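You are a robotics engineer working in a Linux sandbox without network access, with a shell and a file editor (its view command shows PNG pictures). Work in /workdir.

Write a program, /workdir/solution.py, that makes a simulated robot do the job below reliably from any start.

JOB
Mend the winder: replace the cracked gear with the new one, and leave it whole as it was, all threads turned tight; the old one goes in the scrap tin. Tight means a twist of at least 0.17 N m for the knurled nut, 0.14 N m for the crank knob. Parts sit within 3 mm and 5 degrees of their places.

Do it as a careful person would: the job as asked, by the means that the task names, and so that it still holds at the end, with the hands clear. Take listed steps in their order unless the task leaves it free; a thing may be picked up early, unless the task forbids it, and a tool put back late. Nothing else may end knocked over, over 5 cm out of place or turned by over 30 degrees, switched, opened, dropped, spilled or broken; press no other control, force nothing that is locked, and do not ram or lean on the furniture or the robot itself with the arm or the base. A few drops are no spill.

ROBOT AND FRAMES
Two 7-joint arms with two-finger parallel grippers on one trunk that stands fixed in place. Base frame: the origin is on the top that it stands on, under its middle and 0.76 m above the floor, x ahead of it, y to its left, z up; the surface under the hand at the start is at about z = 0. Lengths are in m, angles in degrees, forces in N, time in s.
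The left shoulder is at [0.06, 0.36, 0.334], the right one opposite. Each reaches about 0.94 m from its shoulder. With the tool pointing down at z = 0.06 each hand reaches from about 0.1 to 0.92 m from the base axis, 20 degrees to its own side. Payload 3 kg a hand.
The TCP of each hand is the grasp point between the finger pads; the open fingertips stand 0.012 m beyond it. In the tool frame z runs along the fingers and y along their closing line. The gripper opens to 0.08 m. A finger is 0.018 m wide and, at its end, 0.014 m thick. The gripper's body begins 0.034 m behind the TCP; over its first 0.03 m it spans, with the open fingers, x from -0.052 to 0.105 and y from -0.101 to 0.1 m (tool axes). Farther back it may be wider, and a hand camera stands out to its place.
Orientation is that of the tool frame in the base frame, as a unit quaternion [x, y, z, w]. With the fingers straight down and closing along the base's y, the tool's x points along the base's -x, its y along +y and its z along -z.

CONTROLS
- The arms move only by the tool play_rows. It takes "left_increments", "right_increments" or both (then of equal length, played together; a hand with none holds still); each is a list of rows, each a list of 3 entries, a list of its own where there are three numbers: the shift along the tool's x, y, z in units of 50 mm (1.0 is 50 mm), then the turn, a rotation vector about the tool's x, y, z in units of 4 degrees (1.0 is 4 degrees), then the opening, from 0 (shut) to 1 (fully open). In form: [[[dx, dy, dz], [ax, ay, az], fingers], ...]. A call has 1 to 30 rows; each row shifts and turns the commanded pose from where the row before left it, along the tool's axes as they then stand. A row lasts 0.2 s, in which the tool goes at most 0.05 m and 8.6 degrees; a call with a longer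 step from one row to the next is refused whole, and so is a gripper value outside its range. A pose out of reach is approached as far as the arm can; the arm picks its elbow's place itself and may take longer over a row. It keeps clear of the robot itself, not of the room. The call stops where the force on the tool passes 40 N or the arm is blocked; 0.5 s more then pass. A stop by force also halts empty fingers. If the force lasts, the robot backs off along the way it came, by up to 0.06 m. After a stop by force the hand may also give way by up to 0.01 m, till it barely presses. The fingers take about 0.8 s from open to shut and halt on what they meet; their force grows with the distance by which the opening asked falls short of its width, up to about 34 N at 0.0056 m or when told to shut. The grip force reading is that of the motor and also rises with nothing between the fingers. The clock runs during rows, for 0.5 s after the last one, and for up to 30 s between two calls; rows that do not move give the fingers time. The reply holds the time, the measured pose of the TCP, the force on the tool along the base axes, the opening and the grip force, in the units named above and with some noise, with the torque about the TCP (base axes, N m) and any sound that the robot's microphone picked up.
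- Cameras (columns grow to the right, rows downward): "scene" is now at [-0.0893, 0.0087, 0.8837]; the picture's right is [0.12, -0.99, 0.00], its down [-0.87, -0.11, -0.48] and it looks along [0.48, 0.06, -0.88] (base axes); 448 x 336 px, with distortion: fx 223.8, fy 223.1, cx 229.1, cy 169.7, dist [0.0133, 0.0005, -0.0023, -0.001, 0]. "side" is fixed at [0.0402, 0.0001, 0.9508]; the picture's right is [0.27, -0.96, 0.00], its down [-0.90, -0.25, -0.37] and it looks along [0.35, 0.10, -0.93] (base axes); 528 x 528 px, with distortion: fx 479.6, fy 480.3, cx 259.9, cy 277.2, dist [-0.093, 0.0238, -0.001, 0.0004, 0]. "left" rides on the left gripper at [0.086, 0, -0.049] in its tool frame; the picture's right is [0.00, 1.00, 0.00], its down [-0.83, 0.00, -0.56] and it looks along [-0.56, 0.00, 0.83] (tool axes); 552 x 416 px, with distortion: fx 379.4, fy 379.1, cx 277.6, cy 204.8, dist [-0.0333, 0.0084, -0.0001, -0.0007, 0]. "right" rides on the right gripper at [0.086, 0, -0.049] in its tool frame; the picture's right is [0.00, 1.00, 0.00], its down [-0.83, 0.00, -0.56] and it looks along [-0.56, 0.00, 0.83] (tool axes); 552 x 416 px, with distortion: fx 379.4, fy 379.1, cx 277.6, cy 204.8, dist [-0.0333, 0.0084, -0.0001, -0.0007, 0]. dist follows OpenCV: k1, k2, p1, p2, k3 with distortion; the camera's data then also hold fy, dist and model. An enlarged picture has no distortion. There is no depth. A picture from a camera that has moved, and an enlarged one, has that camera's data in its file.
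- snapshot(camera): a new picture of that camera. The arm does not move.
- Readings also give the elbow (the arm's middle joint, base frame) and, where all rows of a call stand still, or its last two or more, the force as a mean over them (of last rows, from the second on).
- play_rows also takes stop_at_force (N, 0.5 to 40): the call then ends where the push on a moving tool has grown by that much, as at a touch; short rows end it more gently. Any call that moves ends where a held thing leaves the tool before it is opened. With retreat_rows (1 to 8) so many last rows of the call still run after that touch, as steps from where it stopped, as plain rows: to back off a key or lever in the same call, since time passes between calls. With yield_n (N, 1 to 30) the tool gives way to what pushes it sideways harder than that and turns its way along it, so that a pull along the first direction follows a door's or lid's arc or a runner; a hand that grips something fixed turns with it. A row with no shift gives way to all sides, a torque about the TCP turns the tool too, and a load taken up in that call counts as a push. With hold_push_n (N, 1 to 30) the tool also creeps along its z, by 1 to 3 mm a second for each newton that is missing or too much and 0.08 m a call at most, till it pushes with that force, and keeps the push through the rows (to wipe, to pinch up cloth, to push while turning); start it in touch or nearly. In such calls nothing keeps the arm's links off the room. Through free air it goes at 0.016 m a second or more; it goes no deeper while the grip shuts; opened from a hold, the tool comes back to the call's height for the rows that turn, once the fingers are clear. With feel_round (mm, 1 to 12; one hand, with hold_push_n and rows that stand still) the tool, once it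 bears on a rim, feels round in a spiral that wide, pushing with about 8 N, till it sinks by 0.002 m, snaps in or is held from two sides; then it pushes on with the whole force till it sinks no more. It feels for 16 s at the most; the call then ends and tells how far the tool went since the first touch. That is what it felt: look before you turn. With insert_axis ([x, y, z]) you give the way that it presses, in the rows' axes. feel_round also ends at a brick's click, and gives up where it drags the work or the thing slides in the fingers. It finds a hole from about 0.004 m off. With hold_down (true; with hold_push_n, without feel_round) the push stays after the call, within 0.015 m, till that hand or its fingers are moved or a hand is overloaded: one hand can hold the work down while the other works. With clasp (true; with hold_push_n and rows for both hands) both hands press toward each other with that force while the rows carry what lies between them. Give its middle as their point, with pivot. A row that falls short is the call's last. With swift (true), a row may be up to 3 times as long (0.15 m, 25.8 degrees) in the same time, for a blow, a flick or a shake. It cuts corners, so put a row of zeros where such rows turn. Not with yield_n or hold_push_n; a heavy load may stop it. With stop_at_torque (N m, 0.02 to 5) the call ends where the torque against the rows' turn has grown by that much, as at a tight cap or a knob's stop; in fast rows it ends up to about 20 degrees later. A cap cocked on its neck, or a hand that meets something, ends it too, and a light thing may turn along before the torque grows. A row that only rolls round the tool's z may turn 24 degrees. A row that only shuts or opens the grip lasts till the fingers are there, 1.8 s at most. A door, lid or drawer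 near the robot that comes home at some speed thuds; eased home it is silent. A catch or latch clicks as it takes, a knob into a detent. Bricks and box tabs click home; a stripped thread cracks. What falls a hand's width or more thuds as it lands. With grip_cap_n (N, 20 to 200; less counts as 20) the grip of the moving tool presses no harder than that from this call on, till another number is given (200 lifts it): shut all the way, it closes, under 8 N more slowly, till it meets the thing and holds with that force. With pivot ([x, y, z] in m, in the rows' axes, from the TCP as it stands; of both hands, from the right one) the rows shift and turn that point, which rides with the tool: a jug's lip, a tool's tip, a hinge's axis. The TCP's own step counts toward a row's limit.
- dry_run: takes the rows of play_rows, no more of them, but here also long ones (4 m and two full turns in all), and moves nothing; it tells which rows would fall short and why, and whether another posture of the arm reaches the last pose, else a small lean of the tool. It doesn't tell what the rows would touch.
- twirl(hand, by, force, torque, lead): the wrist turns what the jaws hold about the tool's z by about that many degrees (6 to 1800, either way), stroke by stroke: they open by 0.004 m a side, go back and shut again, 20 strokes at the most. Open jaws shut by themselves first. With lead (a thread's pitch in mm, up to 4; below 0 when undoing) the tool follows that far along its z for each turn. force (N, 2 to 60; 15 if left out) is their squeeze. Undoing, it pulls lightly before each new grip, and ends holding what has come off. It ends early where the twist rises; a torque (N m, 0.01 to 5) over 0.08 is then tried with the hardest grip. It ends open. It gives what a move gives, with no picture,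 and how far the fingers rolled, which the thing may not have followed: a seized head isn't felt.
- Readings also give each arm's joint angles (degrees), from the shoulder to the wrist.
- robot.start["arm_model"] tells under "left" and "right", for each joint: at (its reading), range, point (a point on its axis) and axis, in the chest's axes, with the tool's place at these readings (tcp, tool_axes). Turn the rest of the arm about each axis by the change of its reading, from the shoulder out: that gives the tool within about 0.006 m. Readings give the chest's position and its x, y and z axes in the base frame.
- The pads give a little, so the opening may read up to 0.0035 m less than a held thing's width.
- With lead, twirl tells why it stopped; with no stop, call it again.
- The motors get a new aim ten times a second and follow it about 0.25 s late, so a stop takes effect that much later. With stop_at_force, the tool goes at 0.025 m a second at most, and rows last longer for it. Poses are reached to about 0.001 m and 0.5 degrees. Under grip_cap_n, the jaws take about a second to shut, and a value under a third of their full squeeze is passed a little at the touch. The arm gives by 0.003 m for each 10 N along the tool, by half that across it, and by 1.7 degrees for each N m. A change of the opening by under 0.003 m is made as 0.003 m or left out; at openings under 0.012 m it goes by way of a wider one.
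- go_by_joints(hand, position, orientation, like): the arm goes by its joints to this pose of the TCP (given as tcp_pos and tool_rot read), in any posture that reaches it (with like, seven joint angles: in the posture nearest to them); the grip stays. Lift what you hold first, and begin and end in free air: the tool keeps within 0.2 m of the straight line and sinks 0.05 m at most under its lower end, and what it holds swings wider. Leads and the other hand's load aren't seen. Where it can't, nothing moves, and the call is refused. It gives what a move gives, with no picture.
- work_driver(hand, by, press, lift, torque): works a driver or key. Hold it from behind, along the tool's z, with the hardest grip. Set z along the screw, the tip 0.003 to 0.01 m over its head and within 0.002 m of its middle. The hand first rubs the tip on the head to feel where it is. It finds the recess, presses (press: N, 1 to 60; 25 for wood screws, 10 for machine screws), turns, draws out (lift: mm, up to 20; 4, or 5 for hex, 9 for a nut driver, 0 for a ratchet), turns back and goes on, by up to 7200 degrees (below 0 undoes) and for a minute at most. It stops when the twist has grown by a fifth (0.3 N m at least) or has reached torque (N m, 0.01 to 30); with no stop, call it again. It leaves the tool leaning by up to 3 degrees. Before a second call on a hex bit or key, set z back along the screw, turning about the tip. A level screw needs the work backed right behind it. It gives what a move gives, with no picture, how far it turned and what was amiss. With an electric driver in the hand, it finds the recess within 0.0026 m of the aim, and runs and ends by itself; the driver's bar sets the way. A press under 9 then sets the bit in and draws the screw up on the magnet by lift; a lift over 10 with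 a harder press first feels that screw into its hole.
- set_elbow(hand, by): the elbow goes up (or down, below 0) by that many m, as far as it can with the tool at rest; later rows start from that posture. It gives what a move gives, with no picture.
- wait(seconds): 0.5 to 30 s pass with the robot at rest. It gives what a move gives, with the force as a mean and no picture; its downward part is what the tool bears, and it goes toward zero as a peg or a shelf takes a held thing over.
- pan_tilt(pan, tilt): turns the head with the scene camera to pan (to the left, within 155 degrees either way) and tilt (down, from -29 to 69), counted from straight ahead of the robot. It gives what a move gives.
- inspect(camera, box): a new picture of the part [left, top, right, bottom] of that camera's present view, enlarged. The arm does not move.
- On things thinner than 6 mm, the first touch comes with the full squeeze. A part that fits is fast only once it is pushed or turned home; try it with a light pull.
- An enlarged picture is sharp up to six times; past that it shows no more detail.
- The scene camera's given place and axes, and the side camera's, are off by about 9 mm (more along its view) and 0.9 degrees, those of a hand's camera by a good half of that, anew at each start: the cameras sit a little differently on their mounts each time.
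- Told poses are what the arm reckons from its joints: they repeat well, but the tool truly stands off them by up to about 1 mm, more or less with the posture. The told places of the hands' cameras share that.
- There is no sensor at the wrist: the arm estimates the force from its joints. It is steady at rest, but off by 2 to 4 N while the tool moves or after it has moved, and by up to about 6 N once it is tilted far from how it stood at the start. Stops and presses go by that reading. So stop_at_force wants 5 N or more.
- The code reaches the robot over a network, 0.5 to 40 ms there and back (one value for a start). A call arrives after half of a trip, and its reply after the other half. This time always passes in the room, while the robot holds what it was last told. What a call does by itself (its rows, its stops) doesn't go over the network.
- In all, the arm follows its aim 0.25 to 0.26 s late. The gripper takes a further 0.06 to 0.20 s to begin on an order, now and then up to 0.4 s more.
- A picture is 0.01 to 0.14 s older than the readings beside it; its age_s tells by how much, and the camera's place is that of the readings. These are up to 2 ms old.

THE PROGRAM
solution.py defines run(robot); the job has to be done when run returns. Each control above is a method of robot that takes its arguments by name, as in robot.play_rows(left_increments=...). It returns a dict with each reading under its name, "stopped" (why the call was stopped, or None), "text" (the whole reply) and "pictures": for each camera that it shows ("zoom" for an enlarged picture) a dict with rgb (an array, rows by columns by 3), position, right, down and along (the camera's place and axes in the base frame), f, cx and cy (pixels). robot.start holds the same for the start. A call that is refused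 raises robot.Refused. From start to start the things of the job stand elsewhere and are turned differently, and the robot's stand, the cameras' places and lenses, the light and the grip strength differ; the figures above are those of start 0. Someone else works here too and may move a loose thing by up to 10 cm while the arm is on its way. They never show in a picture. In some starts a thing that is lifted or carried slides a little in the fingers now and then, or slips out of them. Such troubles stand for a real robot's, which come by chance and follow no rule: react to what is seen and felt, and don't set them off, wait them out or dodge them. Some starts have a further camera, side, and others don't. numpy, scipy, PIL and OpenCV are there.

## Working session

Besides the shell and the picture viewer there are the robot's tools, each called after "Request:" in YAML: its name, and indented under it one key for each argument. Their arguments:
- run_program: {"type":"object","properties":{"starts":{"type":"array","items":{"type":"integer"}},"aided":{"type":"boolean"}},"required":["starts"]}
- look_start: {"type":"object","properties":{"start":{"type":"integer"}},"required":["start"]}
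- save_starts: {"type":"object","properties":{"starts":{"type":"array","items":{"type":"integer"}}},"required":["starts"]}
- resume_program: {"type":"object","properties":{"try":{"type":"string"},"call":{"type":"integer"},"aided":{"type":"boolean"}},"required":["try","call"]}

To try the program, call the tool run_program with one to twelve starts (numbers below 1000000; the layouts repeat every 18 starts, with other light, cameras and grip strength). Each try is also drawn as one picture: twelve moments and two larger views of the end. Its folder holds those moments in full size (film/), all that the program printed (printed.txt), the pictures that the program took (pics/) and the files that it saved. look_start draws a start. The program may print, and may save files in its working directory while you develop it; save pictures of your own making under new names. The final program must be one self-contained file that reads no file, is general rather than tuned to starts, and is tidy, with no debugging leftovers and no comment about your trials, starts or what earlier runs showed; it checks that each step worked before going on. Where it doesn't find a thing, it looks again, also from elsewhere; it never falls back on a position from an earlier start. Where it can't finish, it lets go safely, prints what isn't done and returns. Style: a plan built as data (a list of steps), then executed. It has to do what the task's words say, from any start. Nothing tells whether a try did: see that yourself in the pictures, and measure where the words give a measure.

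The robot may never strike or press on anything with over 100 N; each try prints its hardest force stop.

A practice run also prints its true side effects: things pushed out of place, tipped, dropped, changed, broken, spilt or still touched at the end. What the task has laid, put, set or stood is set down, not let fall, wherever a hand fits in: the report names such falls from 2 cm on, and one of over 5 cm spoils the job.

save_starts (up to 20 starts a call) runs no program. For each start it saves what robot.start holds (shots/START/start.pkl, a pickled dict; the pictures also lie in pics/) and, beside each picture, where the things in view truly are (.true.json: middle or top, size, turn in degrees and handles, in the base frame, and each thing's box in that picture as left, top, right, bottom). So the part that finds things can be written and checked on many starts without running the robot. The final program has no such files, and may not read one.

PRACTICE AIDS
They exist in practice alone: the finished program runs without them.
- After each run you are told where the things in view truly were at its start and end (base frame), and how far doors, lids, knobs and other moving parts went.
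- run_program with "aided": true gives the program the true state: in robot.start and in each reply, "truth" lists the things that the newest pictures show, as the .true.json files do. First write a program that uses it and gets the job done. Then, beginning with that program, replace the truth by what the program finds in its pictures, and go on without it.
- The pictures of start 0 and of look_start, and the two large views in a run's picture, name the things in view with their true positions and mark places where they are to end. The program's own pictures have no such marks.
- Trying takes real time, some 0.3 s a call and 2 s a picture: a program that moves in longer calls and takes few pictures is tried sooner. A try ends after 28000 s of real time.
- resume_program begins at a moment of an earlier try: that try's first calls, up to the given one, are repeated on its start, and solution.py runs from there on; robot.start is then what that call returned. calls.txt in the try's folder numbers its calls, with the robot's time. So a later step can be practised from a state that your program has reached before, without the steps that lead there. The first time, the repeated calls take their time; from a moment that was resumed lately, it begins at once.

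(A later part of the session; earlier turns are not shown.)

```bash
cd /workdir && cat src/50_bench* src/60_hand*
```

```text
# ---------------------------------------------------------------- what is known of the bench

MAT_THICKNESS = 0.008
UPRIGHT = 6         # a thing that leans less than this stands


class Bench:
    """The things of the job with their poses as last seen, and the mat that they stand on."""

    def __init__(self):
        self.things = things_of_the_job()
        self.base = self.things["base"]
        self.mat = self.mat_half = None
        self.shunned = []       # places where something unseen is in the way

    @property
    def floor(self):
        return self.base.pose[2, 3]

    @property
    def yaw(self):
        return yaw_of(self.base.pose)

    def mounted(self):
        return [thing for thing in self.things.values() if thing.mounted]

    def scene(self, *without):
        left_out = [thing.name for thing in without if thing]
        return [(thing.shape, thing.pose) for thing in self.things.values()
                if thing.pose is not None and thing.name not in left_out]

    def backdrop(self):
        """The room that the things behind the mat may take up."""
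        return BACKDROP, self.mat @ frame(x=self.mat_half[0])

    def relief(self, margin, floor, *without):
        return Relief([*self.scene(*without), self.backdrop()], self.floor + floor, margin)

    def on_mat(self, points, border=0.0):
        return (np.abs(moved(inverse(self.mat), points)[..., :2]) < self.mat_half - border).all(-1)

    def ground(self, thing):
        """A function that gives the height on which a thing would lie at some points."""
        relief = Relief(self.scene(thing), self.floor - MAT_THICKNESS, 0)
        return lambda points: np.maximum(relief.under(points), self.floor - MAT_THICKNESS * ~self.on_mat(points))

    def assembly(self, origin, things=None):
        """The winder as one shape, in the frame of origin."""
        return [Placed(thing.shape, inverse(origin) @ thing.pose) for thing in things or self.mounted()]

    def set_winder(self, pose):
        for thing in self.mounted():
            thing.pose = pose @ frame(0, *np.array(thing.seat) * MM)

    def shift_winder(self, change):
        for thing in self.mounted():
            thing.pose = change @ thing.pose

    def seat_of(self, part):
        bearer = self.things[part.bearer]
        return bearer.pose @ frame(0, *(np.array(part.seat) - bearer.seat) * MM, part.turn)

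    def off_seat(self, part):
        """How far a part is from its seat: sideways, and upward."""
        shift = change_between(self.seat_of(part), part.pose)[0]
        return np.hypot(*shift[:2]), shift[2]

    def is_seated(self, part):
        return part.mounted and np.hypot(*self.off_seat(part)) < 0.0018

    def settle_on_bearer(self, part):
        """If a freely fitted part turns out to sit on its bearer, take it so."""
        sideways, upward = self.off_seat(part)
        if lean_of(part.pose) < UPRIGHT and sideways < 0.003 and -0.003 < upward < (0.009 if part.thread else 0.003):
            part.pose = frame(*part.pose[:2, 3], self.seat_of(part)[2, 3], yaw_of(part.pose))
            part.mounted, part.upset = True, False

    def settle_on_mat(self, part):
        """If a freely fitted part turns out to stand on the mat, take it so."""
        if lean_of(part.pose) < UPRIGHT and abs(part.pose[2, 3] - self.floor) < 0.003:
            part.pose, part.upset = frame(*part.pose[:2, 3], self.floor, yaw_of(part.pose)), False


# ---------------------------------------------------------------- moving and seeing

HOVER = 0.06        # the hand looks at a part from this far above its grasp
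SLACK = 0.011       # and comes at it this much wider than the part
PROMISING = 0.15    # the merit of a rough pose that is worth a closer look
GLIMPSED = 0.38     # the support with which the winder, or a thing with faint edges, counts as seen
BORNE_OUT = 0.5     # and that for any other thing
EASY_POSTURE = [65, 35, 0, 100, 0, 50, 50]


def hand_points(opening):
    return cloud(HAND + fingers(opening))


class Scout:
    """The right hand as it moves over the bench and looks about, with whatever it holds."""

    def __init__(self, robot, bench):
        self.robot, self.bench, self.arm = robot, bench, Arm(robot, "right")
        self.camera = View(robot.start["pictures"]["right"])
        self.mount = inverse(self.arm.tool) @ self.camera.pose
        self.held = self.in_hand = self.width = None

    def body(self, opening):
        """Points on the hand and on what it holds, in the tool's frame."""
        points = hand_points(opening)
        return np.vstack([points, moved(self.in_hand, cloud(self.held.shape))]) if self.held else points

    def route(self, goal, *then, opening=0.05):
        """The corners of a low, clear way to a stance, or to as near above it as is safe.

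        None if the arm cannot follow it, and go on from there to the further stances.
        """
        bench, start, width = self.bench, self.arm.stance, self.held and self.width
        relief, body = bench.relief(0.012, 0.03, self.held), self.body(width or 0.08)

        def lifted(corners):
            way = []
            for leg in zip(corners, corners[1:]):
                path = [leg[0], *between(*leg, 0.01, 6)]
                height = max(relief.depth(moved(tool_at(at_height(each, 0)), body)) for each in path)
                way += [at_height(corner, max(corner[2], height)) for corner in leg]
            return way

        depth = bench.relief(0.004, 0.022, self.held).depth(moved(tool_at(goal), self.body(width or opening)))
        end = raised(goal, max(depth + 0.008, 0))
        low, outward = min(start[2], goal[2]), [0.1, 0, 0, 0, 0]
        swung, shifted = np.r_[start[:2], low, goal[3:]], np.r_[goal[:2], low, start[3:]]
        out, back = at_height(start, low) + outward, at_height(goal, low) + outward
        for choices in ([[], [swung], [shifted]], [[out], [back], [(out + back) / 2], [out, back]]):
            ways = [lifted([start, *corners, goal]) for corners in choices]
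            for way in sorted(ways, key=lambda way: max(corner[2] for corner in way) + 0.002 * len(way)):
                if self.arm.reaches(*way, end, *then):
                    return [*way, end]
        return None

    def travel(self, *goals, opening=None):
        """Go to the first of some stances that there is a way to."""
        opening = opening or self.arm.opening
        corners = next(filter(None, (self.route(goal, opening=opening) for goal in goals)), None)
        if corners is None:
            raise OutOfReach("the arm finds no way")
        self.arm.move(corners[0])
        self.arm.opening = opening
        for corner in corners[1:]:
            if not np.allclose(corner, self.arm.stance):
                self.arm.move(corner)
        self.arm.rest().play()

    def untwist(self):
        """Work close to the trunk can wind the shoulder round; unwind it, high over the winder."""
        if abs(self.arm.reading("joint angles")[2]) > 70:
            self.travel(np.r_[self.bench.base.pose[:2, 3] + [0.02, -0.15], 0.36, 60, 0])
            self.arm.go_like(self.arm.stance, EASY_POSTURE)

    def descend(self, stance, slow, force, beyond=0.0):
        """Go straight down to a stance or beyond, creeping from slow above it; tells how far above a touch came."""
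        arm = self.arm
        arm.move(at_height(stance, arm.stance[2]))
        arm.move(at_height(stance, min(arm.stance[2], stance[2] + slow)), GENTLE).move(raised(stance, -beyond), CREEP)
        arm.play(stop_at_force=force)
        return arm.height - stance[2]

    def photograph(self, points=None, margin=0.0):
        """A picture of all that the camera sees, or enlarged on some points and a margin round them."""
        tool, size = self.arm.tool, np.array(self.camera.rgb.shape[1::-1])
        middle, half = size / 2, size / 2
        if points is not None:
            corners = (points[::5, None] + lattice([-margin, margin], [-margin, margin], [0])).reshape(-1, 3)
            pixels = np.clip(self.camera.pixels(corners, tool @ self.mount), 0, size)
            half = size * np.clip((np.ptp(pixels, axis=0) / size).max(), 1 / 6, 1) / 2
            middle = np.clip(middle_of(pixels), half, size - half)
        box = [int(each) for each in np.r_[middle - half, middle + half]]
        picture = self.robot.inspect(camera="right", box=box)["pictures"]["zoom"]
        return View(picture, tool, self.mount, fingers(self.arm.reading("opening") + MM))

    def register(self, view, origin, reach, *without):
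        """Measure where the winder stands by now, and from afar how it is turned; tells whether it was seen."""
        bench, pose = self.bench, origin
        freedom = np.array([0.02, 0.02, 0.0001, 0.02, 0.02, 0.5 if reach > 0.012 else 0.02])
        firm = [thing for thing in bench.mounted() if thing not in without]
        view.others, whole = bench.scene(*firm), bench.assembly(origin, firm)
        while reach > 0.012:
            pose, reach = capture(view, whole, pose, reach, np.linspace(-200, 200, 13) * reach), reach / 5
        pose, support = refine([view], whole, capture(view, whole, pose, reach), freedom)
        if support >= GLIMPSED:
            bench.shift_winder(pose @ inverse(origin))
        return support >= GLIMPSED

    def examine(self, thing, reach=0.006):
        """Measure a thing's pose afresh, and the winder's if it sits on that; tells whether it is there."""
        bench, shape = self.bench, thing.shape
        view = self.photograph(moved(thing.pose, cloud(shape)), max(0.012, 0.03 - radius_of(shape)))
        if thing is bench.base:
            return self.register(view, thing.pose, reach)
        if thing.mounted and self.register(view, thing.pose, reach, thing):
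            reach = 0.003
        view.others = bench.scene(thing)
        if thing.upset:
            pose, freedom = capture(view, shape, thing.pose, 0.003), freedom_of(shape, 0.0005, 0.0005, 1)
        elif thing.mounted and thing.thread:
            pose = capture(view, shape, bench.seat_of(thing) @ frame(z=0.005), 0.006, ways=[UP])
            freedom = freedom_of(shape, 0.00003, 0.01)
        else:
            turns = turns_within(shape, min(thing.period / 2, 0.6 / radius_of(shape)), 1.5 * MM)
            pose = capture(view, shape, thing.pose, reach, turns)
            freedom = freedom_of(shape, upright=0.0003 if thing.mounted or thing.soft else 0.00005, lean=thing.wobble)
        pose, support = refine([view], shape, pose, freedom, (3, 2, *SPANS) if thing.soft else SPANS)
        if support < (GLIMPSED if thing.soft else BORNE_OUT):
            return False
        thing.tints = [*thing.tints[-60:], *view.tints_of(shape, pose)]
        if not (thing.mounted or thing.upset):
            pose[2, 3] = thing.pose[2, 3]
        thing.pose = pose if thing.upset or thing.wobble > 1 else frame(*place_of(pose), yaw_of(pose))
        return True

    def hover_over(self, thing, *yaws):
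        """Go to where the camera sees a loose thing well, at the first of some yaws that is in reach."""
        points = moved(thing.pose, cloud(thing.shape))
        over = np.r_[middle_of(points)[:2], points[:, 2].max() + max(HOVER, 1.2 * radius_of(thing.shape))]
        self.travel(*[np.r_[over, wrist_yaw(yaw), tilt] for tilt in (0, 20) for yaw in yaws], opening=0.08)

    def make_out(self, part):
        """Fit a part that may lie in any way near its pose to views from three sides; tells whether it is there."""
        bench, points, views = self.bench, moved(part.pose, cloud(part.shape)), []
        for yaw in sorted((0, 105, 210), key=lambda yaw: abs(yaw - self.arm.stance[3])):
            with suppress(OutOfReach):
                self.hover_over(part, yaw, yaw + 30, yaw - 30)
                views.append(self.photograph(points, 0.025))
                views[-1].others = bench.scene(part)
        if not views:
            return False
        found = scan(views, part, (frame(*middle_of(points)), (0.02, 0.02, 0.008)), bench.ground(part))
        poses = [part.pose, *(pose for pose, _ in found)]
        if bench.off_seat(part)[0] < 0.015:
            poses.append(bench.seat_of(part))
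        pose, support = polish(views, part, poses)
        if support >= BORNE_OUT:
            part.pose = pose
            bench.settle_on_bearer(part)
        return support >= BORNE_OUT

    def look_closely(self, thing, yaw=0):
        """Measure a loose thing's pose from above it; tells whether it is there."""
        if thing.upset:
            return self.make_out(thing)
        with suppress(OutOfReach):
            self.hover_over(thing, yaw, yaw + 60, yaw - 60, yaw + 180)
            return self.examine(thing, 0.012)
        return False

    def expect(self, thing, seen):
        if not seen:
            thing.missing = True
            raise Trouble(f"the {thing.name} is not to be seen where it should be")

    def sightings(self, thing, last):
        """Rough poses of a thing, each with a yaw to look from: below its last pose, then all over the bench."""
        bench, ground, nearest = self.bench, self.bench.ground(thing), -self.bench.mat_half[1]
        if last is not None:
            points, nearest = moved(last, cloud(thing.shape)), moved(inverse(bench.mat), place_of(last))[1]
            yield frame(z=min((ground(points) - points[:, 2]).max(), 0)) @ last, 0
        area = bench.mat @ frame(x=-0.04), np.r_[bench.mat_half + [0.06, 0.1], 0]
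        for yaw, ahead in ((90, 0.05), (0, 0.0), (180, 0.0)):
            for along in sorted(np.linspace(-0.7, 0.7, 4) * bench.mat_half[1], key=lambda each: abs(each - nearest)):
                with suppress(OutOfReach):
                    self.travel(np.r_[moved(bench.mat, (0.02, along - ahead, 0.23)), yaw + bench.yaw, 20], opening=0.08)
                    view = self.photograph()
                    view.others = bench.scene(thing)
                    found = [(pose, merit) for pose, merit in scan([view], thing, area, ground) if merit > PROMISING
                             and within([bench.backdrop()], moved(pose, cloud(thing.shape))).mean() < 0.05]
                    yield from ((pose, yaw) for pose, _ in best_of(found, 2))

    def search(self, thing):
        """Find a thing that is missing."""
        bench = self.bench
        if thing.mounted:
            self.travel(np.r_[moved(bench.base.pose, (0, 0, 0.3)), bench.yaw, 0], opening=0.08)
            thing.missing = not self.register(self.photograph(), bench.base.pose, 0.1)
            if thing.missing:
                raise Trouble("the winder is nowhere to be seen")
            if not thing.hold:
                return
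        last, upset = thing.pose, thing.pose is not None and thing.hold is not None
        thing.mounted, thing.upset, thing.missing = False, upset, True
        for pose, yaw in self.sightings(thing, last):
            thing.pose = pose
            if self.look_closely(thing, yaw):
                thing.missing = False
                return
            thing.pose = last
< truncated lines 297-322 >
..., skew_of(in_hand)) @ inverse(pinch) @ in_hand


def righting(in_hand):
    """The hand's tilt that brings a held part most nearly upright, and the lean that is left."""
    tilt = np.clip(np.degrees(np.arctan2(in_hand[0, 2], -in_hand[2, 2])), *TILTS)
    return tilt, lean_of(tool_at(np.r_[0, 0, 0, 0, tilt]) @ in_hand)


def brushes(part, body):
    """Whether some points of the hand meet a part as they come straight down to where they are."""
    points = moved(part.pose, cloud(part.shape))
    body = body[((body < points.max(0)) & (body > points.min(0) - UP)).all(1)]
    path = body[:, None] + np.arange(0, np.ptp(points[:, 2]), 0.002)[:, None] * UP
    return within([(part.shape, part.pose)], path.reshape(-1, 3)).any()


def top_of(part, point):
    """The height of a part's top round a point."""
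    column = point + lattice([-6, 0, 6], [-6, 0, 6], np.arange(-20, 60)) * MM
    return column[within([(part.shape, part.pose)], column), 2].max(initial=point[2])


def grasps(part, first):
    """The stances in which a loose part might be taken, the best first; first is the yaw to begin with."""
    hold, axis = part.hold, part.pose[:3, 2]
    if lean_of(part.pose) > UPRIGHT:
        first = np.degrees(np.arctan2(axis[1], axis[0]))
    all_round = wrist_yaw(first + np.array([0, -30, 30, -60, 60, -90, 90, -120, 120, -150, 150, 180]))
    keyed = wrist_yaw(hold.yaw + yaw_of(part.pose) + np.array([0, 180]))
    places, tilts = [((0, 0, hold.height), keyed if hold.keyed else all_round)], hold.tilt + np.array([0, 12, 20])
    if part.upset:
        places, tilts = places + [(point, all_round) for point in hold.others], (0, 12, -12, 24, -26, 36, 48)
    ranked = []
    for (point, yaws), tilt in product(places, tilts):
        for yaw in yaws[(yaws >= YAWS[0]) & (yaws <= YAWS[1])]:
            stance = np.r_[moved(part.pose, np.array(point) * MM), yaw, tilt]
            in_hand = inverse(tool_at(stance)) @ part.pose
            skew, lean = np.linalg.norm(skew_of(in_hand)), righting(squared(in_hand))[1]
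            for share in (0, 0.5, -0.5, 1, -1) if part.upset else (0,):
                aside = tool_at(stance)[:3, 0] * share * hold.leeway * MM
                if skew < 30:
                    ranked.append((round(lean / 15 + skew / 8 + 2 * abs(share)), stance + np.r_[aside, 0, 0]))
    return [stance for _, stance in sorted(ranked, key=lambda each: each[0])]


class Hand(Scout):
    """The right hand as it takes parts and puts them down."""

    as_seen = None

    def stance_round(self, part):
        """The best stance in which to take a part that is clear of all things and in reach; None if none is."""
        bench, hold = self.bench, part.hold
        if part.mounted:
            yaw = hold.yaw + (yaw_of(part.pose) if hold.keyed else bench.yaw)
            return np.r_[moved(part.pose, (0, 0, hold.height * MM)), yaw, hold.tilt]
        floor, unreached = min(moved(part.pose, cloud(part.shape))[:, 2].min() - bench.floor, 0), []
        reliefs = [bench.relief(margin, floor, part) for margin in (0.003, 0.001)]
        for relief, stance in product(reliefs, grasps(part, part.spot[2] + bench.yaw)):
            opening = span_of(part, tool_at(stance))[0] + SLACK
            body = moved(tool_at(stance), hand_points(opening))
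            rise = max(relief.depth(body) + 0.0005, 0)
            stance, posture = raised(stance, rise), tuple(stance[3:])
            if opening > 0.08 or rise > (0.0035 if part.upset else 0.0006) or posture in unreached:
                continue
            if not brushes(part, body + UP * rise):
                if self.route(raised(stance, HOVER), stance):
                    return stance
                unreached.append(posture)
        return None

    def approach(self, part):
        """Look at a part and bring the open fingers round it."""
        stance = self.stance_round(part)
        for _ in range(3):
            if stance is None:
                break
            self.travel(raised(stance, HOVER), opening=span_of(part, tool_at(stance))[0] + SLACK)
            self.expect(part, self.examine(part))
            before, stance = stance, self.stance_round(part)
            if stance is not None and np.abs(stance - before)[3:].max() < 8:
                self.width = span_of(part, tool_at(stance))[0]
                if self.descend(stance, 0.004, 8) > (0.007 if part.upset else 0.0015):
                    raise Trouble(f"the fingers met something on their way to the {part.name}")
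                return stance
        part.upset = not part.mounted
        raise Trouble(f"the hand cannot get at the {part.name}")

    def pinches(self):
        return -0.0035 < self.arm.reading("opening") - self.width < 0.002

    def view_of_held(self, part, guess):
        return self.photograph(moved(self.arm.tool @ guess, cloud(part.shape)), 0.008)

    def gauge(self, view, part, guess):
        """The pose of a part between the fingers, in the tool's frame, and its support."""
        pinch = frame(z=PINCH)
        shape = [Placed(part.shape, inverse(pinch) @ guess)]
        pose = capture(view, shape, view.tool @ pinch, 0.006, ways=view.tool[:3, [0, 2]].T)
        spin = 0.001 if is_round(part.shape) else 1
        pose, support = refine([view], shape, pose, SLIDE_FREEDOM * [1, 1, 1, 1, 1, spin])
        return inverse(view.tool) @ pose @ inverse(pinch) @ guess, support

    def take_hold(self, part):
        """Note how a part sits in the shut fingers."""
        tool = self.arm.tool
        if part.upset and abs(self.arm.reading("opening") - self.width) < 0.006:
            self.width = self.arm.reading("opening")
        if not self.pinches():
            raise Trouble(f"the fingers did not shut on the {part.name}")
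        in_hand = squared(frame(y=-span_of(part, tool)[1]) @ inverse(tool) @ part.pose)
        self.as_seen = self.gauge(self.view_of_held(part, in_hand), part, in_hand)[0]
        self.held, self.in_hand = part, in_hand @ frame(yaw=yaw_of(inverse(in_hand) @ self.as_seen))

    def has_slid(self):
        """Look whether the held part has slid in the fingers, and note how it sits by now."""
        part = self.held
        if not self.pinches():
            raise Trouble(f"the {part.name} has slipped")
        view = self.view_of_held(part, self.as_seen)
        seen, support = self.gauge(view, part, self.as_seen)
        shift, turn = map(np.linalg.norm, change_between(self.as_seen, seen))
        if support_of([view], part.shape, view.tool @ self.as_seen) > support - 0.05 or (shift < 0.0008 and turn < 1):
            return False
        self.in_hand, self.as_seen = self.in_hand @ inverse(self.as_seen) @ seen, seen
        return True

    def lift(self):
        """Draw the held part straight up, clear of what it sat on; if it sticks, leave it."""
        arm, part, start = self.arm, self.held, self.arm.stance
        if arm.move(raised(start, part.entry * MM + 0.003), GENTLE).play(stop_at_force=15):
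            arm.move(start, CREEP).play(stop_at_force=25)
            self.let_go(arm.tool @ self.in_hand)
            part.missing = True
            raise Trouble(f"the {part.name} did not come up freely")
        part.mounted = False

    def pick(self, part):
        self.approach(part)
        self.arm.grip(0).play(free=False, grip_cap_n=FULL_GRIP)
        self.take_hold(part)

    def stance_for(self, goal):
        return stance_of(goal @ inverse(self.in_hand))

    def facing(self, goal, yaw, period):
        """The goal, turned by whole periods so that the hand's yaw comes nearest to the one given."""
        return goal @ frame(yaw=period * round(wrapped(yaw - self.stance_for(goal)[3]) / period))

    def lower(self, stance, slow):
        """Let the held part down until it bears; tells how far above a stance that is."""
        gap = self.descend(stance, slow, 6, 0.004)
        if not self.pinches():
            raise Trouble(f"the {self.held.name} has slipped")
        return gap

    def rub(self, reach):
        """Press the held part lightly on what it has met, and circle and rock it so that it finds its way in."""
        arm = self.arm
        middle, rock = raised(arm.stance, -0.0012), min(np.degrees(reach / radius_of(self.held.shape)) + 0.4, 4)
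        for share in np.linspace(0, 1, 28):
            offset = polar(reach * min(0.4 + share, 1), 900 * share)
            arm.move(middle + np.r_[offset, 0, rock * np.sin(np.radians(1440 * share)), 0])
        arm.move(middle).play(free=False)

    def fit_on(self, goal, play):
        """Work the held part down on its bearer, to within play of a goal; returns the pose that it went to."""
        part = self.held
        turns = [side * angle for angle in np.arange(6, part.doubt + 1, 6) for side in (1, -1)]
        for turn, reach in [(0, 0.001), (0, 0.0016), *((turn, 0.0012) for turn in turns), (0, 0.0022)]:
            trial = goal @ frame(yaw=turn)
            gap = self.lower(self.stance_for(trial), part.entry * MM + 0.002)
            if gap > play:
                self.rub(reach)
                gap = self.lower(self.stance_for(trial), part.entry * MM + 0.002)
            if gap <= play:
                return trial @ frame(z=max(gap, 0))
            self.arm.move(raised(self.arm.stance, 0.002)).play()
        raise Trouble(f"the {part.name} does not go down on the {part.bearer}")

    def let_go(self, pose):
        part, self.held = self.held, None
        part.pose = pose
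        self.arm.grip(self.width + SLACK).move(raised(self.arm.stance, HOVER)).rest().play()

    def stance_to_set(self, place, yaw):
        """The stance in which the held part comes down on a place, as upright as the hand can set it."""
        stance = np.r_[0, 0, 0, yaw, righting(self.in_hand)[0]]
        tool = tool_at(stance)
        stance[:3] = place - np.r_[(tool @ self.in_hand)[:2, 3], moved(tool, self.body(self.width))[:, 2].min()]
        return stance

    def free_spot(self, part):
        """The place on the mat, nearest to the part's spot, to leave it and take it again; and the hand's yaw."""
        bench, (across, along, first) = self.bench, part.spot
        relief, body = bench.relief(0.004, -0.02, part), self.body(self.width + SLACK)
        shifts = lattice(np.arange(-30, 31), np.arange(-60, 61), [0]) * 0.008
        shifts = shifts[np.argsort(np.linalg.norm(shifts, axis=1), kind="stable")]
        places = moved(bench.base.pose, shifts + np.array([across, along, 0]) * MM)
        places = places[bench.on_mat(places, 0.04 if part.upset else 0.018)]
        for shunned in bench.shunned:
            places = places[np.linalg.norm(places - shunned, axis=1) > 0.045]
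        for yaw in np.clip(wrist_yaw(first + bench.yaw + np.array([0, 180, 90, -90])), *YAWS):
            over, tried = self.stance_to_set(np.zeros(3), yaw), []
            points, turn = moved(tool_at(over), body), yaw_of(tool_at(over) @ self.in_hand)
            for place in places:
                if len(tried) > 7:
                    break
                if relief.depth(points + place) < 0 and all(np.linalg.norm(place - each) > 0.02 for each in tried):
                    stance, left = over + np.r_[place, 0, 0], replace(part, pose=frame(*place, turn), upset=False)
                    if self.route(stance, stance) and self.stance_round(left) is not None:
                        return place, yaw
                    tried.append(place)
        raise Trouble(f"there is no room for the {part.name}")

    def set_down(self, place, yaw):
        """Carry the held part to a place on the mat or in the tin, and leave it there."""
        part = self.held
        self.travel(self.stance_to_set(place, yaw))
        self.has_slid()
        stance = self.stance_to_set(place, yaw)
        if self.lower(stance, 0.008) > 0.008 and self.lower(stance, 0.008) > 0.008:
            self.bench.shunned.append(place)
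            raise Trouble(f"something is in the way where the {part.name} should go")
        pose = tool_at(stance) @ self.in_hand
        part.upset = part.upset or lean_of(pose) > UPRIGHT
        self.let_go(pose if part.upset else frame(*place, yaw_of(pose)))
        if part.upset:
            self.expect(part, self.make_out(part))
            self.bench.settle_on_mat(part)
        else:
            self.expect(part, self.examine(part))

    def park(self):
        self.set_down(*self.free_spot(self.held))

    def way_out(self, part):
        """A free shift along the ground into the open, if possible to where a part can be taken."""
        bench, points = self.bench, moved(part.pose, cloud(part.shape))
        close, wide = (bench.relief(margin, -0.02, part) for margin in (0, 0.025))

        def crowding(relief, shift):
            return np.mean(relief.under(points + shift) > points[:, 2] + 0.002)

        shifts = [np.r_[polar(reach, angle), 0] for reach in (0.02, 0.04) for angle in range(0, 360, 30)]
        shifts.sort(key=lambda shift: (max(crowding(close, shift * share) for share in (0, 0.3, 0.6, 1)),
                                       crowding(wide, shift) + np.mean(~bench.on_mat(points + shift))))
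        return next((shift for shift in shifts[:10]
                     if self.stance_round(replace(part, pose=frame(*shift) @ part.pose)) is not None), shifts[0])

    def drag(self, part):
        """Draw a part that is hemmed in toward the open, with the shut fingertips pressed on its top."""
        arm, part.hemmed_in = self.arm, False
        relief, shift = self.bench.relief(0.002, -0.02, part), np.r_[self.way_out(part), 0, 0]
        for stance in np.array(list(dict.fromkeys(tuple(each[:4]) for each in grasps(part, 0)))):
            start = np.r_[stance[:2], top_of(part, stance[:3]) + FINGERTIP, stance[3], 0]
            bodies = [moved(tool_at(each), hand_points(0)) for each in (start, start + shift / 2, start + shift)]
            if max(map(relief.depth, bodies)) < -0.002 and self.route(start, start, start + shift, opening=0.002):
                self.travel(start, opening=0.002)
                self.descend(start, 0.006, 6, 0.006)
                arm.move(raised(arm.stance, -0.0025), CREEP).move(arm.stance + shift, 0.003).play(stop_at_force=25)
                arm.move(raised(arm.stance, HOVER)).play()
                part.pose = frame(*shift[:3]) @ part.pose
                self.expect(part, self.make_out(part))
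                return
        raise Trouble(f"the hand cannot reach the top of the {part.name}")

    def stand_up(self, part):
        """Get a loose part to stand upright at a good place on the mat."""
        for _ in range(6):
            if not part.upset:
                return
            if part.hemmed_in or self.stance_round(part) is None:
                self.drag(part)
                continue
            part.hemmed_in = True
            self.pick(part)
            self.lift()
            part.hemmed_in = False
            self.park()
        raise Trouble(f"the {part.name} does not stand up")
```

```bash
cd /workdir && sed -n 205,245p src/60_hand.py; cat src/70_steps.py
```

```text
                return
        last, upset = thing.pose, thing.pose is not None and thing.hold is not None
        thing.mounted, thing.upset, thing.missing = False, upset, True
        for pose, yaw in self.sightings(thing, last):
            thing.pose = pose
            if self.look_closely(thing, yaw):
                thing.missing = False
                return
            thing.pose = last
        raise Trouble(f"the {thing.name} is nowhere to be seen")


# ---------------------------------------------------------------- handling

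PADS = lattice(np.linspace(-9, 9, 7), np.arange(-40, 40.1, 0.25), np.linspace(-8, 12, 6)) * MM
SLIDE_FREEDOM = np.array([0.003, 0.0003, 0.005, 1, 5, 5])


def span_of(part, tool):
    """The width of a part between the pads, and how far its middle lies off theirs."""
    across = PADS[within([(part.shape, part.pose)], moved(tool, PADS)), 1]
    low, high = across.min(initial=0), across.max(initial=0)
    return high - low, (low + high) / 2


def skew_of(in_hand):
    """The turn by which flat jaws bring a part's axis square to their closing line, or along it."""
    axis = in_hand[:3, 2]
    goal = axis * ([0, 1, 0] if abs(axis[1]) > 0.7 else [1, 0, 1])
    return np.degrees(np.cross(axis, goal) / np.linalg.norm(goal))


def squared(in_hand):
    pinch = frame(z=PINCH)
    return turned(pinch, skew_of(in_hand)) @ inverse(pinch) @ in_hand


def righting(in_hand):
    """The hand's tilt that brings a held part most nearly upright, and the lean that is left."""
    tilt = np.clip(np.degrees(np.arctan2(in_hand[0, 2], -in_hand[2, 2])), *TILTS)
    return tilt, lean_of(tool_at(np.r_[0, 0, 0, 0, tilt]) @ in_hand)


# ---------------------------------------------------------------- the steps

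PITCH, THREAD_LENGTH = 0.001, 0.006
REGRIP = 0.009      # the fingers open by this much between two strokes
TIN_BOTTOM = 0.004
LEFT_HAND_AWAY, LEFT_POSTURE = np.array([0.4, 0.62, 0.443, 0, 0]), [25, -40, -47, 124, -28, 86, -12]
# The calibration's stances, in the winder's frame: far ones first, then near the right nut.
FAR_LOOKS = [(0, -0.10, 0.25, 0, 0), (0, -0.12, 0.25, 90, 0), (0, -0.10, 0.25, 180, 0)]
NEAR_LOOKS = [(0, -0.132, 0.12, 200, 0), (0, -0.132, 0.12, 140, 0), (0, -0.165, 0.13, 90, 22), (0, -0.132, 0.12, 70, 0),
              (0, -0.132, 0.12, 0, 0), (-0.035, -0.132, 0.12, 0, -18)]


def clear_left_hand(hand):
    arm = Arm(hand.robot, "left")
    arm.move(at_height(arm.stance, LEFT_HAND_AWAY[2])).play()
    arm.go_like(LEFT_HAND_AWAY, LEFT_POSTURE)


def scene_views(robot):
    yield View(robot.start["pictures"]["scene"])
    for pan in (0, 20, -20):
        robot.pan_tilt(pan=pan, tilt=60)
        yield View(robot.snapshot(camera="scene")["pictures"]["scene"])


def find_winder(hand):
    """Find the mat, and the winder on it, roughly with the head's camera."""
    bench, steps = hand.bench, np.linspace(-0.035, 0.035, 25)
    for view in scene_views(hand.robot):
        found = find_mat(view)
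        if found:
            mat, bench.mat_half, island = found
            bench.set_winder(frame(z=MAT_THICKNESS) @ island)
            trials = [bench.base.pose @ frame(yaw=half + turn) for half in (0, 180) for turn in range(-4, 5, 2)]
            view.map_edges(1.0)
            pose, merit = rank([view], bench.assembly(bench.base.pose), trials, lattice(steps, steps, [0]))
            if merit > 0.3:
                bench.set_winder(pose)
                bench.mat = frame(z=MAT_THICKNESS) @ mat
                return
    raise Trouble("the winder is nowhere to be seen")


def calibrate_camera(hand):
    """Calibrate the hand camera's mount, and place the winder exactly, from views all round it."""
    bench, views = hand.bench, []
    marks = [bench.things[name] for name in ("plate", "right nut", "left nut")]
    for looks, margin, reach in ((FAR_LOOKS, 0.3, 0.02), (NEAR_LOOKS, 0.02, 0.006)):
        for *point, yaw, tilt in looks:
            with suppress(OutOfReach):
                hand.travel(np.r_[moved(bench.base.pose, point), yaw + bench.yaw, tilt], opening=0.08)
                views.append(hand.photograph(moved(marks[1].pose, cloud(NUT)), margin))
                if len(views) == 1:
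                    whole = bench.assembly(bench.base.pose)
                    place_winder(bench, capture(views[0], whole, bench.base.pose, 0.045, np.arange(-5, 5.1)))
        for view in views:
            view.others = bench.scene(*marks)
        shape = bench.assembly(bench.base.pose, marks)
        hand.mount, pose, support = calibrate(views, hand.mount, shape, bench.base.pose, reach)
        place_winder(bench, pose)
    if len(views) < 6 or support < GLIMPSED:
        raise Trouble("the camera could not be calibrated")


def place_winder(bench, pose):
    """Take a better pose of the winder, and with it of the mat that was seen round it."""
    bench.mat = frame(*place_of(pose) - place_of(bench.base.pose)) @ bench.mat
    bench.set_winder(frame(*place_of(pose), yaw_of(pose)))


def find(hand, thing):
    if thing.pose is None:
        hand.search(thing)


def room_to_turn(hand, part, stance):
    """The yaws between which the hand can turn a threaded part."""
    low, high = np.clip(np.array(part.thread.room) + hand.bench.yaw, *YAWS)
    while high - low > 50:
        if not hand.arm.reaches(at_yaw(stance, low - 10)):
            low += 15
        elif not hand.arm.reaches(at_yaw(stance, high + 10)):
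            high -= 15
        else:
            return low, high
    raise Trouble(f"the wrist has no room to turn the {part.name}")


def unscrew(hand, part):
    """Turn a part up its thread, stroke by stroke, until it follows a light pull; it ends in the fingers."""
    arm, stance = hand.arm, hand.approach(part)
    seat = hand.bench.seat_of(part)[2, 3] + part.hold.height * MM
    low, high = room_to_turn(hand, part, stance)
    while stance[2] < seat + part.entry * MM:
        arm.move(at_yaw(stance, low), turn=SPIN).grip(0)
        stance = raised(stance, PITCH * (high - low) / 360)
        arm.move(at_yaw(stance, high), turn=SPIN).play(free=False, grip_cap_n=FULL_GRIP)
        if not hand.pinches():
            raise Trouble(f"the fingers have lost the {part.name}")
        if stance[2] > seat + THREAD_LENGTH - PITCH:
            before = arm.height
            arm.move(raised(arm.stance, 0.0035)).rest().play(free=False)
            if arm.height - before > 0.0015:
                part.pose = frame(*stance_of(arm.tool)[:3] - UP * part.hold.height * MM)
                hand.take_hold(part)
                return
            arm.move(at_yaw(stance, high))
        arm.grip(hand.width + REGRIP)
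    raise Trouble(f"the {part.name} does not come off its thread")


def grasp(hand, part):
    """Get a part into the fingers, off its thread if it is on one."""
    if not part.mounted:
        hand.stand_up(part)
        hand.pick(part)
    elif part.thread:
        unscrew(hand, part)
    else:
        hand.pick(part)
        part.turn = yaw_of(inverse(hand.bench.things[part.bearer].pose) @ part.pose)


def take_off(hand, part):
    """Take a part off the winder and stand it on the mat."""
    if part.mounted:
        grasp(hand, part)
        hand.lift()
        if part.thread:
            hand.arm.move(at_yaw(hand.arm.stance, part.hold.yaw + hand.bench.yaw), turn=SPIN).play()
        hand.park()
    hand.stand_up(part)


def lies_in(thing, tin):
    return np.abs((inverse(tin.pose) @ thing.pose)[:2, 3]).max() < 0.03


def scrap(hand, gear, tin):
    """Lay the old gear in the tin; the new one is to go in turned as that one was."""
    if not lies_in(gear, tin) or hand.stance_round(gear) is not None:
        hand.expect(tin, hand.look_closely(tin))
        grasp(hand, gear)
        hand.lift()
        hand.set_down(moved(tin.pose, (0, 0, TIN_BOTTOM)), gear.hold.yaw + hand.bench.yaw)
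    if not lies_in(gear, tin):
        raise Trouble("the cracked gear is not in the tin")
    hand.bench.things["new gear"].turn = gear.turn


def align_winder(hand):
    """Measure how the winder is turned, from where its two studs stand."""
    bench, ends = hand.bench, []
    for stud in (bench.things["left stud"], bench.things["right stud"]):
        hand.expect(stud, hand.look_closely(stud))
        ends.append(stud.pose[:2, 3].copy())
    across, along = ends[0] - ends[1]
    pose = frame(*np.mean(ends, 0), bench.floor, np.degrees(np.arctan2(-across, along)))
    bench.shift_winder(pose @ inverse(bench.base.pose))


def put_on(hand, part):
    """Set a part on its bearer; a threaded one is turned until its thread takes."""
    bench, arm = hand.bench, hand.arm
    if part.mounted and (part.thread or bench.is_seated(part)):
        return
    take_off(hand, part)
    bearer = bench.things[part.bearer]
    if bearer is bench.base:
        align_winder(hand)
    yaw = part.hold.yaw + bench.yaw
    over = moved(bench.seat_of(part), (0, 0, part.hold.height * MM + HOVER))
    hand.travel(np.r_[over, yaw, part.hold.tilt], opening=0.08)
    hand.expect(bearer, hand.examine(bearer))
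    hand.pick(part)
    if abs(arm.stance[4] - part.hold.tilt) > 3:
        hand.lift()
        hand.park()
        hand.pick(part)
    hand.lift()
    goal = hand.facing(bench.seat_of(part), yaw, part.period)
    hand.travel(hand.stance_for(goal))
    if hand.has_slid() and (part.thread or abs(hand.stance_for(goal)[4] - part.hold.tilt) > 8):
        raise Trouble(f"the {part.name} has slid in the fingers")
    goal = start_thread(hand, goal, yaw) if part.thread else hand.fit_on(goal, 0.0015)
    part.mounted = True
    hand.let_go(goal)
    hand.expect(part, hand.examine(part))
    if not (part.thread or bench.is_seated(part)):
        raise Trouble(f"the {part.name} is not in its place")


def start_thread(hand, goal, yaw):
    """Set the held part on its thread and give it a first stroke; returns the pose that it went to."""
    arm, part = hand.arm, hand.held
    low, high = room_to_turn(hand, part, arm.stance)
    hand.descend(raised(hand.stance_for(goal), part.entry * MM + 0.004), 0, 8)
    goal = hand.facing(goal, high, 1)
    arm.move(at_height(hand.stance_for(goal), arm.stance[2]), turn=SPIN).play()
    goal = hand.fit_on(goal, THREAD_LENGTH + 0.0013)
    arm.move(raised(at_yaw(arm.stance, low), -0.001 - PITCH * (high - low) / 360), turn=SPIN).play(free=False)
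    arm.grip(hand.width + REGRIP).move(at_yaw(arm.stance, yaw), turn=SPIN)
    return goal


def felt_twist(hand, start, end, squeeze):
    """One stroke from start to end; returns the twist that the part resists with, as it goes when let go."""
    arm = hand.arm
    arm.move(start, turn=SPIN).grip(0).move(end, turn=SPIN).rest(3).play(free=False, grip_cap_n=squeeze)
    held = arm.reading("moment")[2]
    arm.grip(hand.width + REGRIP).rest(3).play(free=False)
    return held - arm.reading("moment")[2]


def screw_home(hand, part):
    """Run a part down its thread with a light grip, then tighten it in short strokes, measuring the twist."""
    put_on(hand, part)
    bench, arm, stance = hand.bench, hand.arm, hand.approach(part)
    seat = bench.seat_of(part)[2, 3] + part.hold.height * MM
    low, high = room_to_turn(hand, part, stance)

    def run_down(stance, press):
        lower = at_height(stance, max(stance[2] - PITCH * (high - low) / 360, seat))
        arm.move(at_yaw(stance, high), turn=SPIN).grip(0).move(raised(at_yaw(lower, low), -press), turn=SPIN)
        arm.grip(hand.width + REGRIP).play(free=False, grip_cap_n=LIGHT_GRIP)
        return lower

    while stance[2] > seat:
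        stance = run_down(stance, 0.0007 if stance[2] > seat + 0.002 else 0)
    stance = at_height(stance, seat)
    for count in range(20):
        start = low + 10 + count * 7 % 40
        twist = felt_twist(hand, at_yaw(stance, start), at_yaw(stance, start - 6), FIRM_GRIP if count < 8 else FULL_GRIP)
        if twist > part.thread.twist + 0.06:
            break
        if twist < 0.08:
            run_down(stance, 0)
    else:
        raise Trouble(f"the {part.name} does not come tight")
    back = at_yaw(stance, part.hold.yaw + bench.yaw)
    arm.move(back, turn=SPIN).play()
    arm.move(raised(back, HOVER)).rest().play()
    hand.expect(part, hand.examine(part))
    if not bench.is_seated(part):
        take_off(hand, part)
        raise Trouble(f"the {part.name} came tight before it was down on its seat")
    print(f"the {part.name} holds a twist of {twist:.2f} N m")


def turn_back(hand, crank):
    """Fitting the parts may have turned the gears: lead the crank by its handle back to where it stood."""
    bench, arm = hand.bench, hand.arm

    def at_handle(pose):
        return np.r_[moved(pose, np.array(HANDLE) * MM), yaw_of(pose), 0]

    for _ in range(3):
        hand.travel(raised(at_handle(crank.pose), HOVER), opening=0.034)
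        hand.expect(crank, hand.examine(crank))
        error = wrapped(yaw_of(crank.pose) - bench.yaw - crank.turn)
        if abs(error) < 2:
            return
        if hand.descend(at_handle(crank.pose), 0.004, 8) > 0.0015:
            raise Trouble("the fingers met something on their way to the crank's handle")
        arm.grip(0).play(free=False, grip_cap_n=LIGHT_GRIP)
        crank.pose = crank.pose @ frame(yaw=-error)
        arm.move(at_handle(crank.pose), 0.001).rest().grip(0.034).play(free=False)
    raise Trouble("the crank does not turn back")


def withdraw(hand):
    hand.travel(at_height(hand.arm.stance, 0.26), opening=0.08)


PLAN = [
    (find_winder,),
    (clear_left_hand,),
    (calibrate_camera,),
    (find, "tin"),
    (find, "new gear"),
    (take_off, "cone"),
    (take_off, "knob"),
    (take_off, "crank"),
    (take_off, "right nut"),
    (take_off, "left nut"),
    (take_off, "plate"),
    (scrap, "cracked gear", "tin"),
    (put_on, "new gear"),
    (put_on, "plate"),
    (put_on, "left nut"),
    (screw_home, "left nut"),
    (put_on, "right nut"),
    (screw_home, "right nut"),
    (put_on, "crank"),
    (put_on, "knob"),
    (screw_home, "knob"),
    (put_on, "cone"),
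    (turn_back, "crank"),
    (withdraw,),
]


# ---------------------------------------------------------------- carrying out the plan

ATTEMPTS = 7


def describe(step):
    return " ".join([step[0].__name__.replace("_", " "), *step[1:2]])


def empty_hand(hand):
    """Park what the fingers hold, or note that it is gone; leave the hand clear of the work."""
    arm, part = hand.arm, hand.held
    arm.rows = []
    if part:
        arm.rest(3).play(free=False)
        if arm.reading("opening") > 0.005:
            if not hand.pinches():
                part.upset, hand.width = True, arm.reading("opening")
            hand.lift()
            hand.park()
            return
        part.pose, part.mounted, part.missing, hand.held = arm.tool @ hand.in_hand, False, True, None
    if arm.stance[2] < 0.2:
        arm.grip(arm.reading("opening") + 0.008).move(raised(arm.stance, HOVER), GENTLE).play(stop_at_force=15)


def attempt(hand, step):
    """Carry out a step, recovering from its troubles; tells whether it got done."""
    things = hand.bench.things
    for count in range(ATTEMPTS):
        try:
            if count:
                empty_hand(hand)
            hand.untwist()
            for thing in things.values():
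                if thing.missing:
                    hand.search(thing)
            step[0](hand, *[things[name] for name in step[1:]])
            return True
        except (Trouble, hand.robot.Refused) as trouble:
            print(f"{describe(step)}: {trouble}")
    return False


def stand_down(hand):
    """Give up safely: put down whatever is still held, if need be on what is right below, and withdraw."""
    with suppress(Trouble, hand.robot.Refused):
        empty_hand(hand)
    with suppress(Trouble, hand.robot.Refused):
        if hand.held:
            hand.descend(at_height(hand.arm.stance, hand.bench.floor), 0.03, 6)
            hand.let_go(hand.arm.tool @ hand.in_hand)
        if hand.bench.mat is not None:
            withdraw(hand)


def run(robot):
    hand = Hand(robot, Bench())
    for number, step in enumerate(PLAN):
        if not attempt(hand, step):
            stand_down(hand)
            print("not done:", ", ".join(map(describe, PLAN[number:])))
            return
    print("the winder is mended")
```

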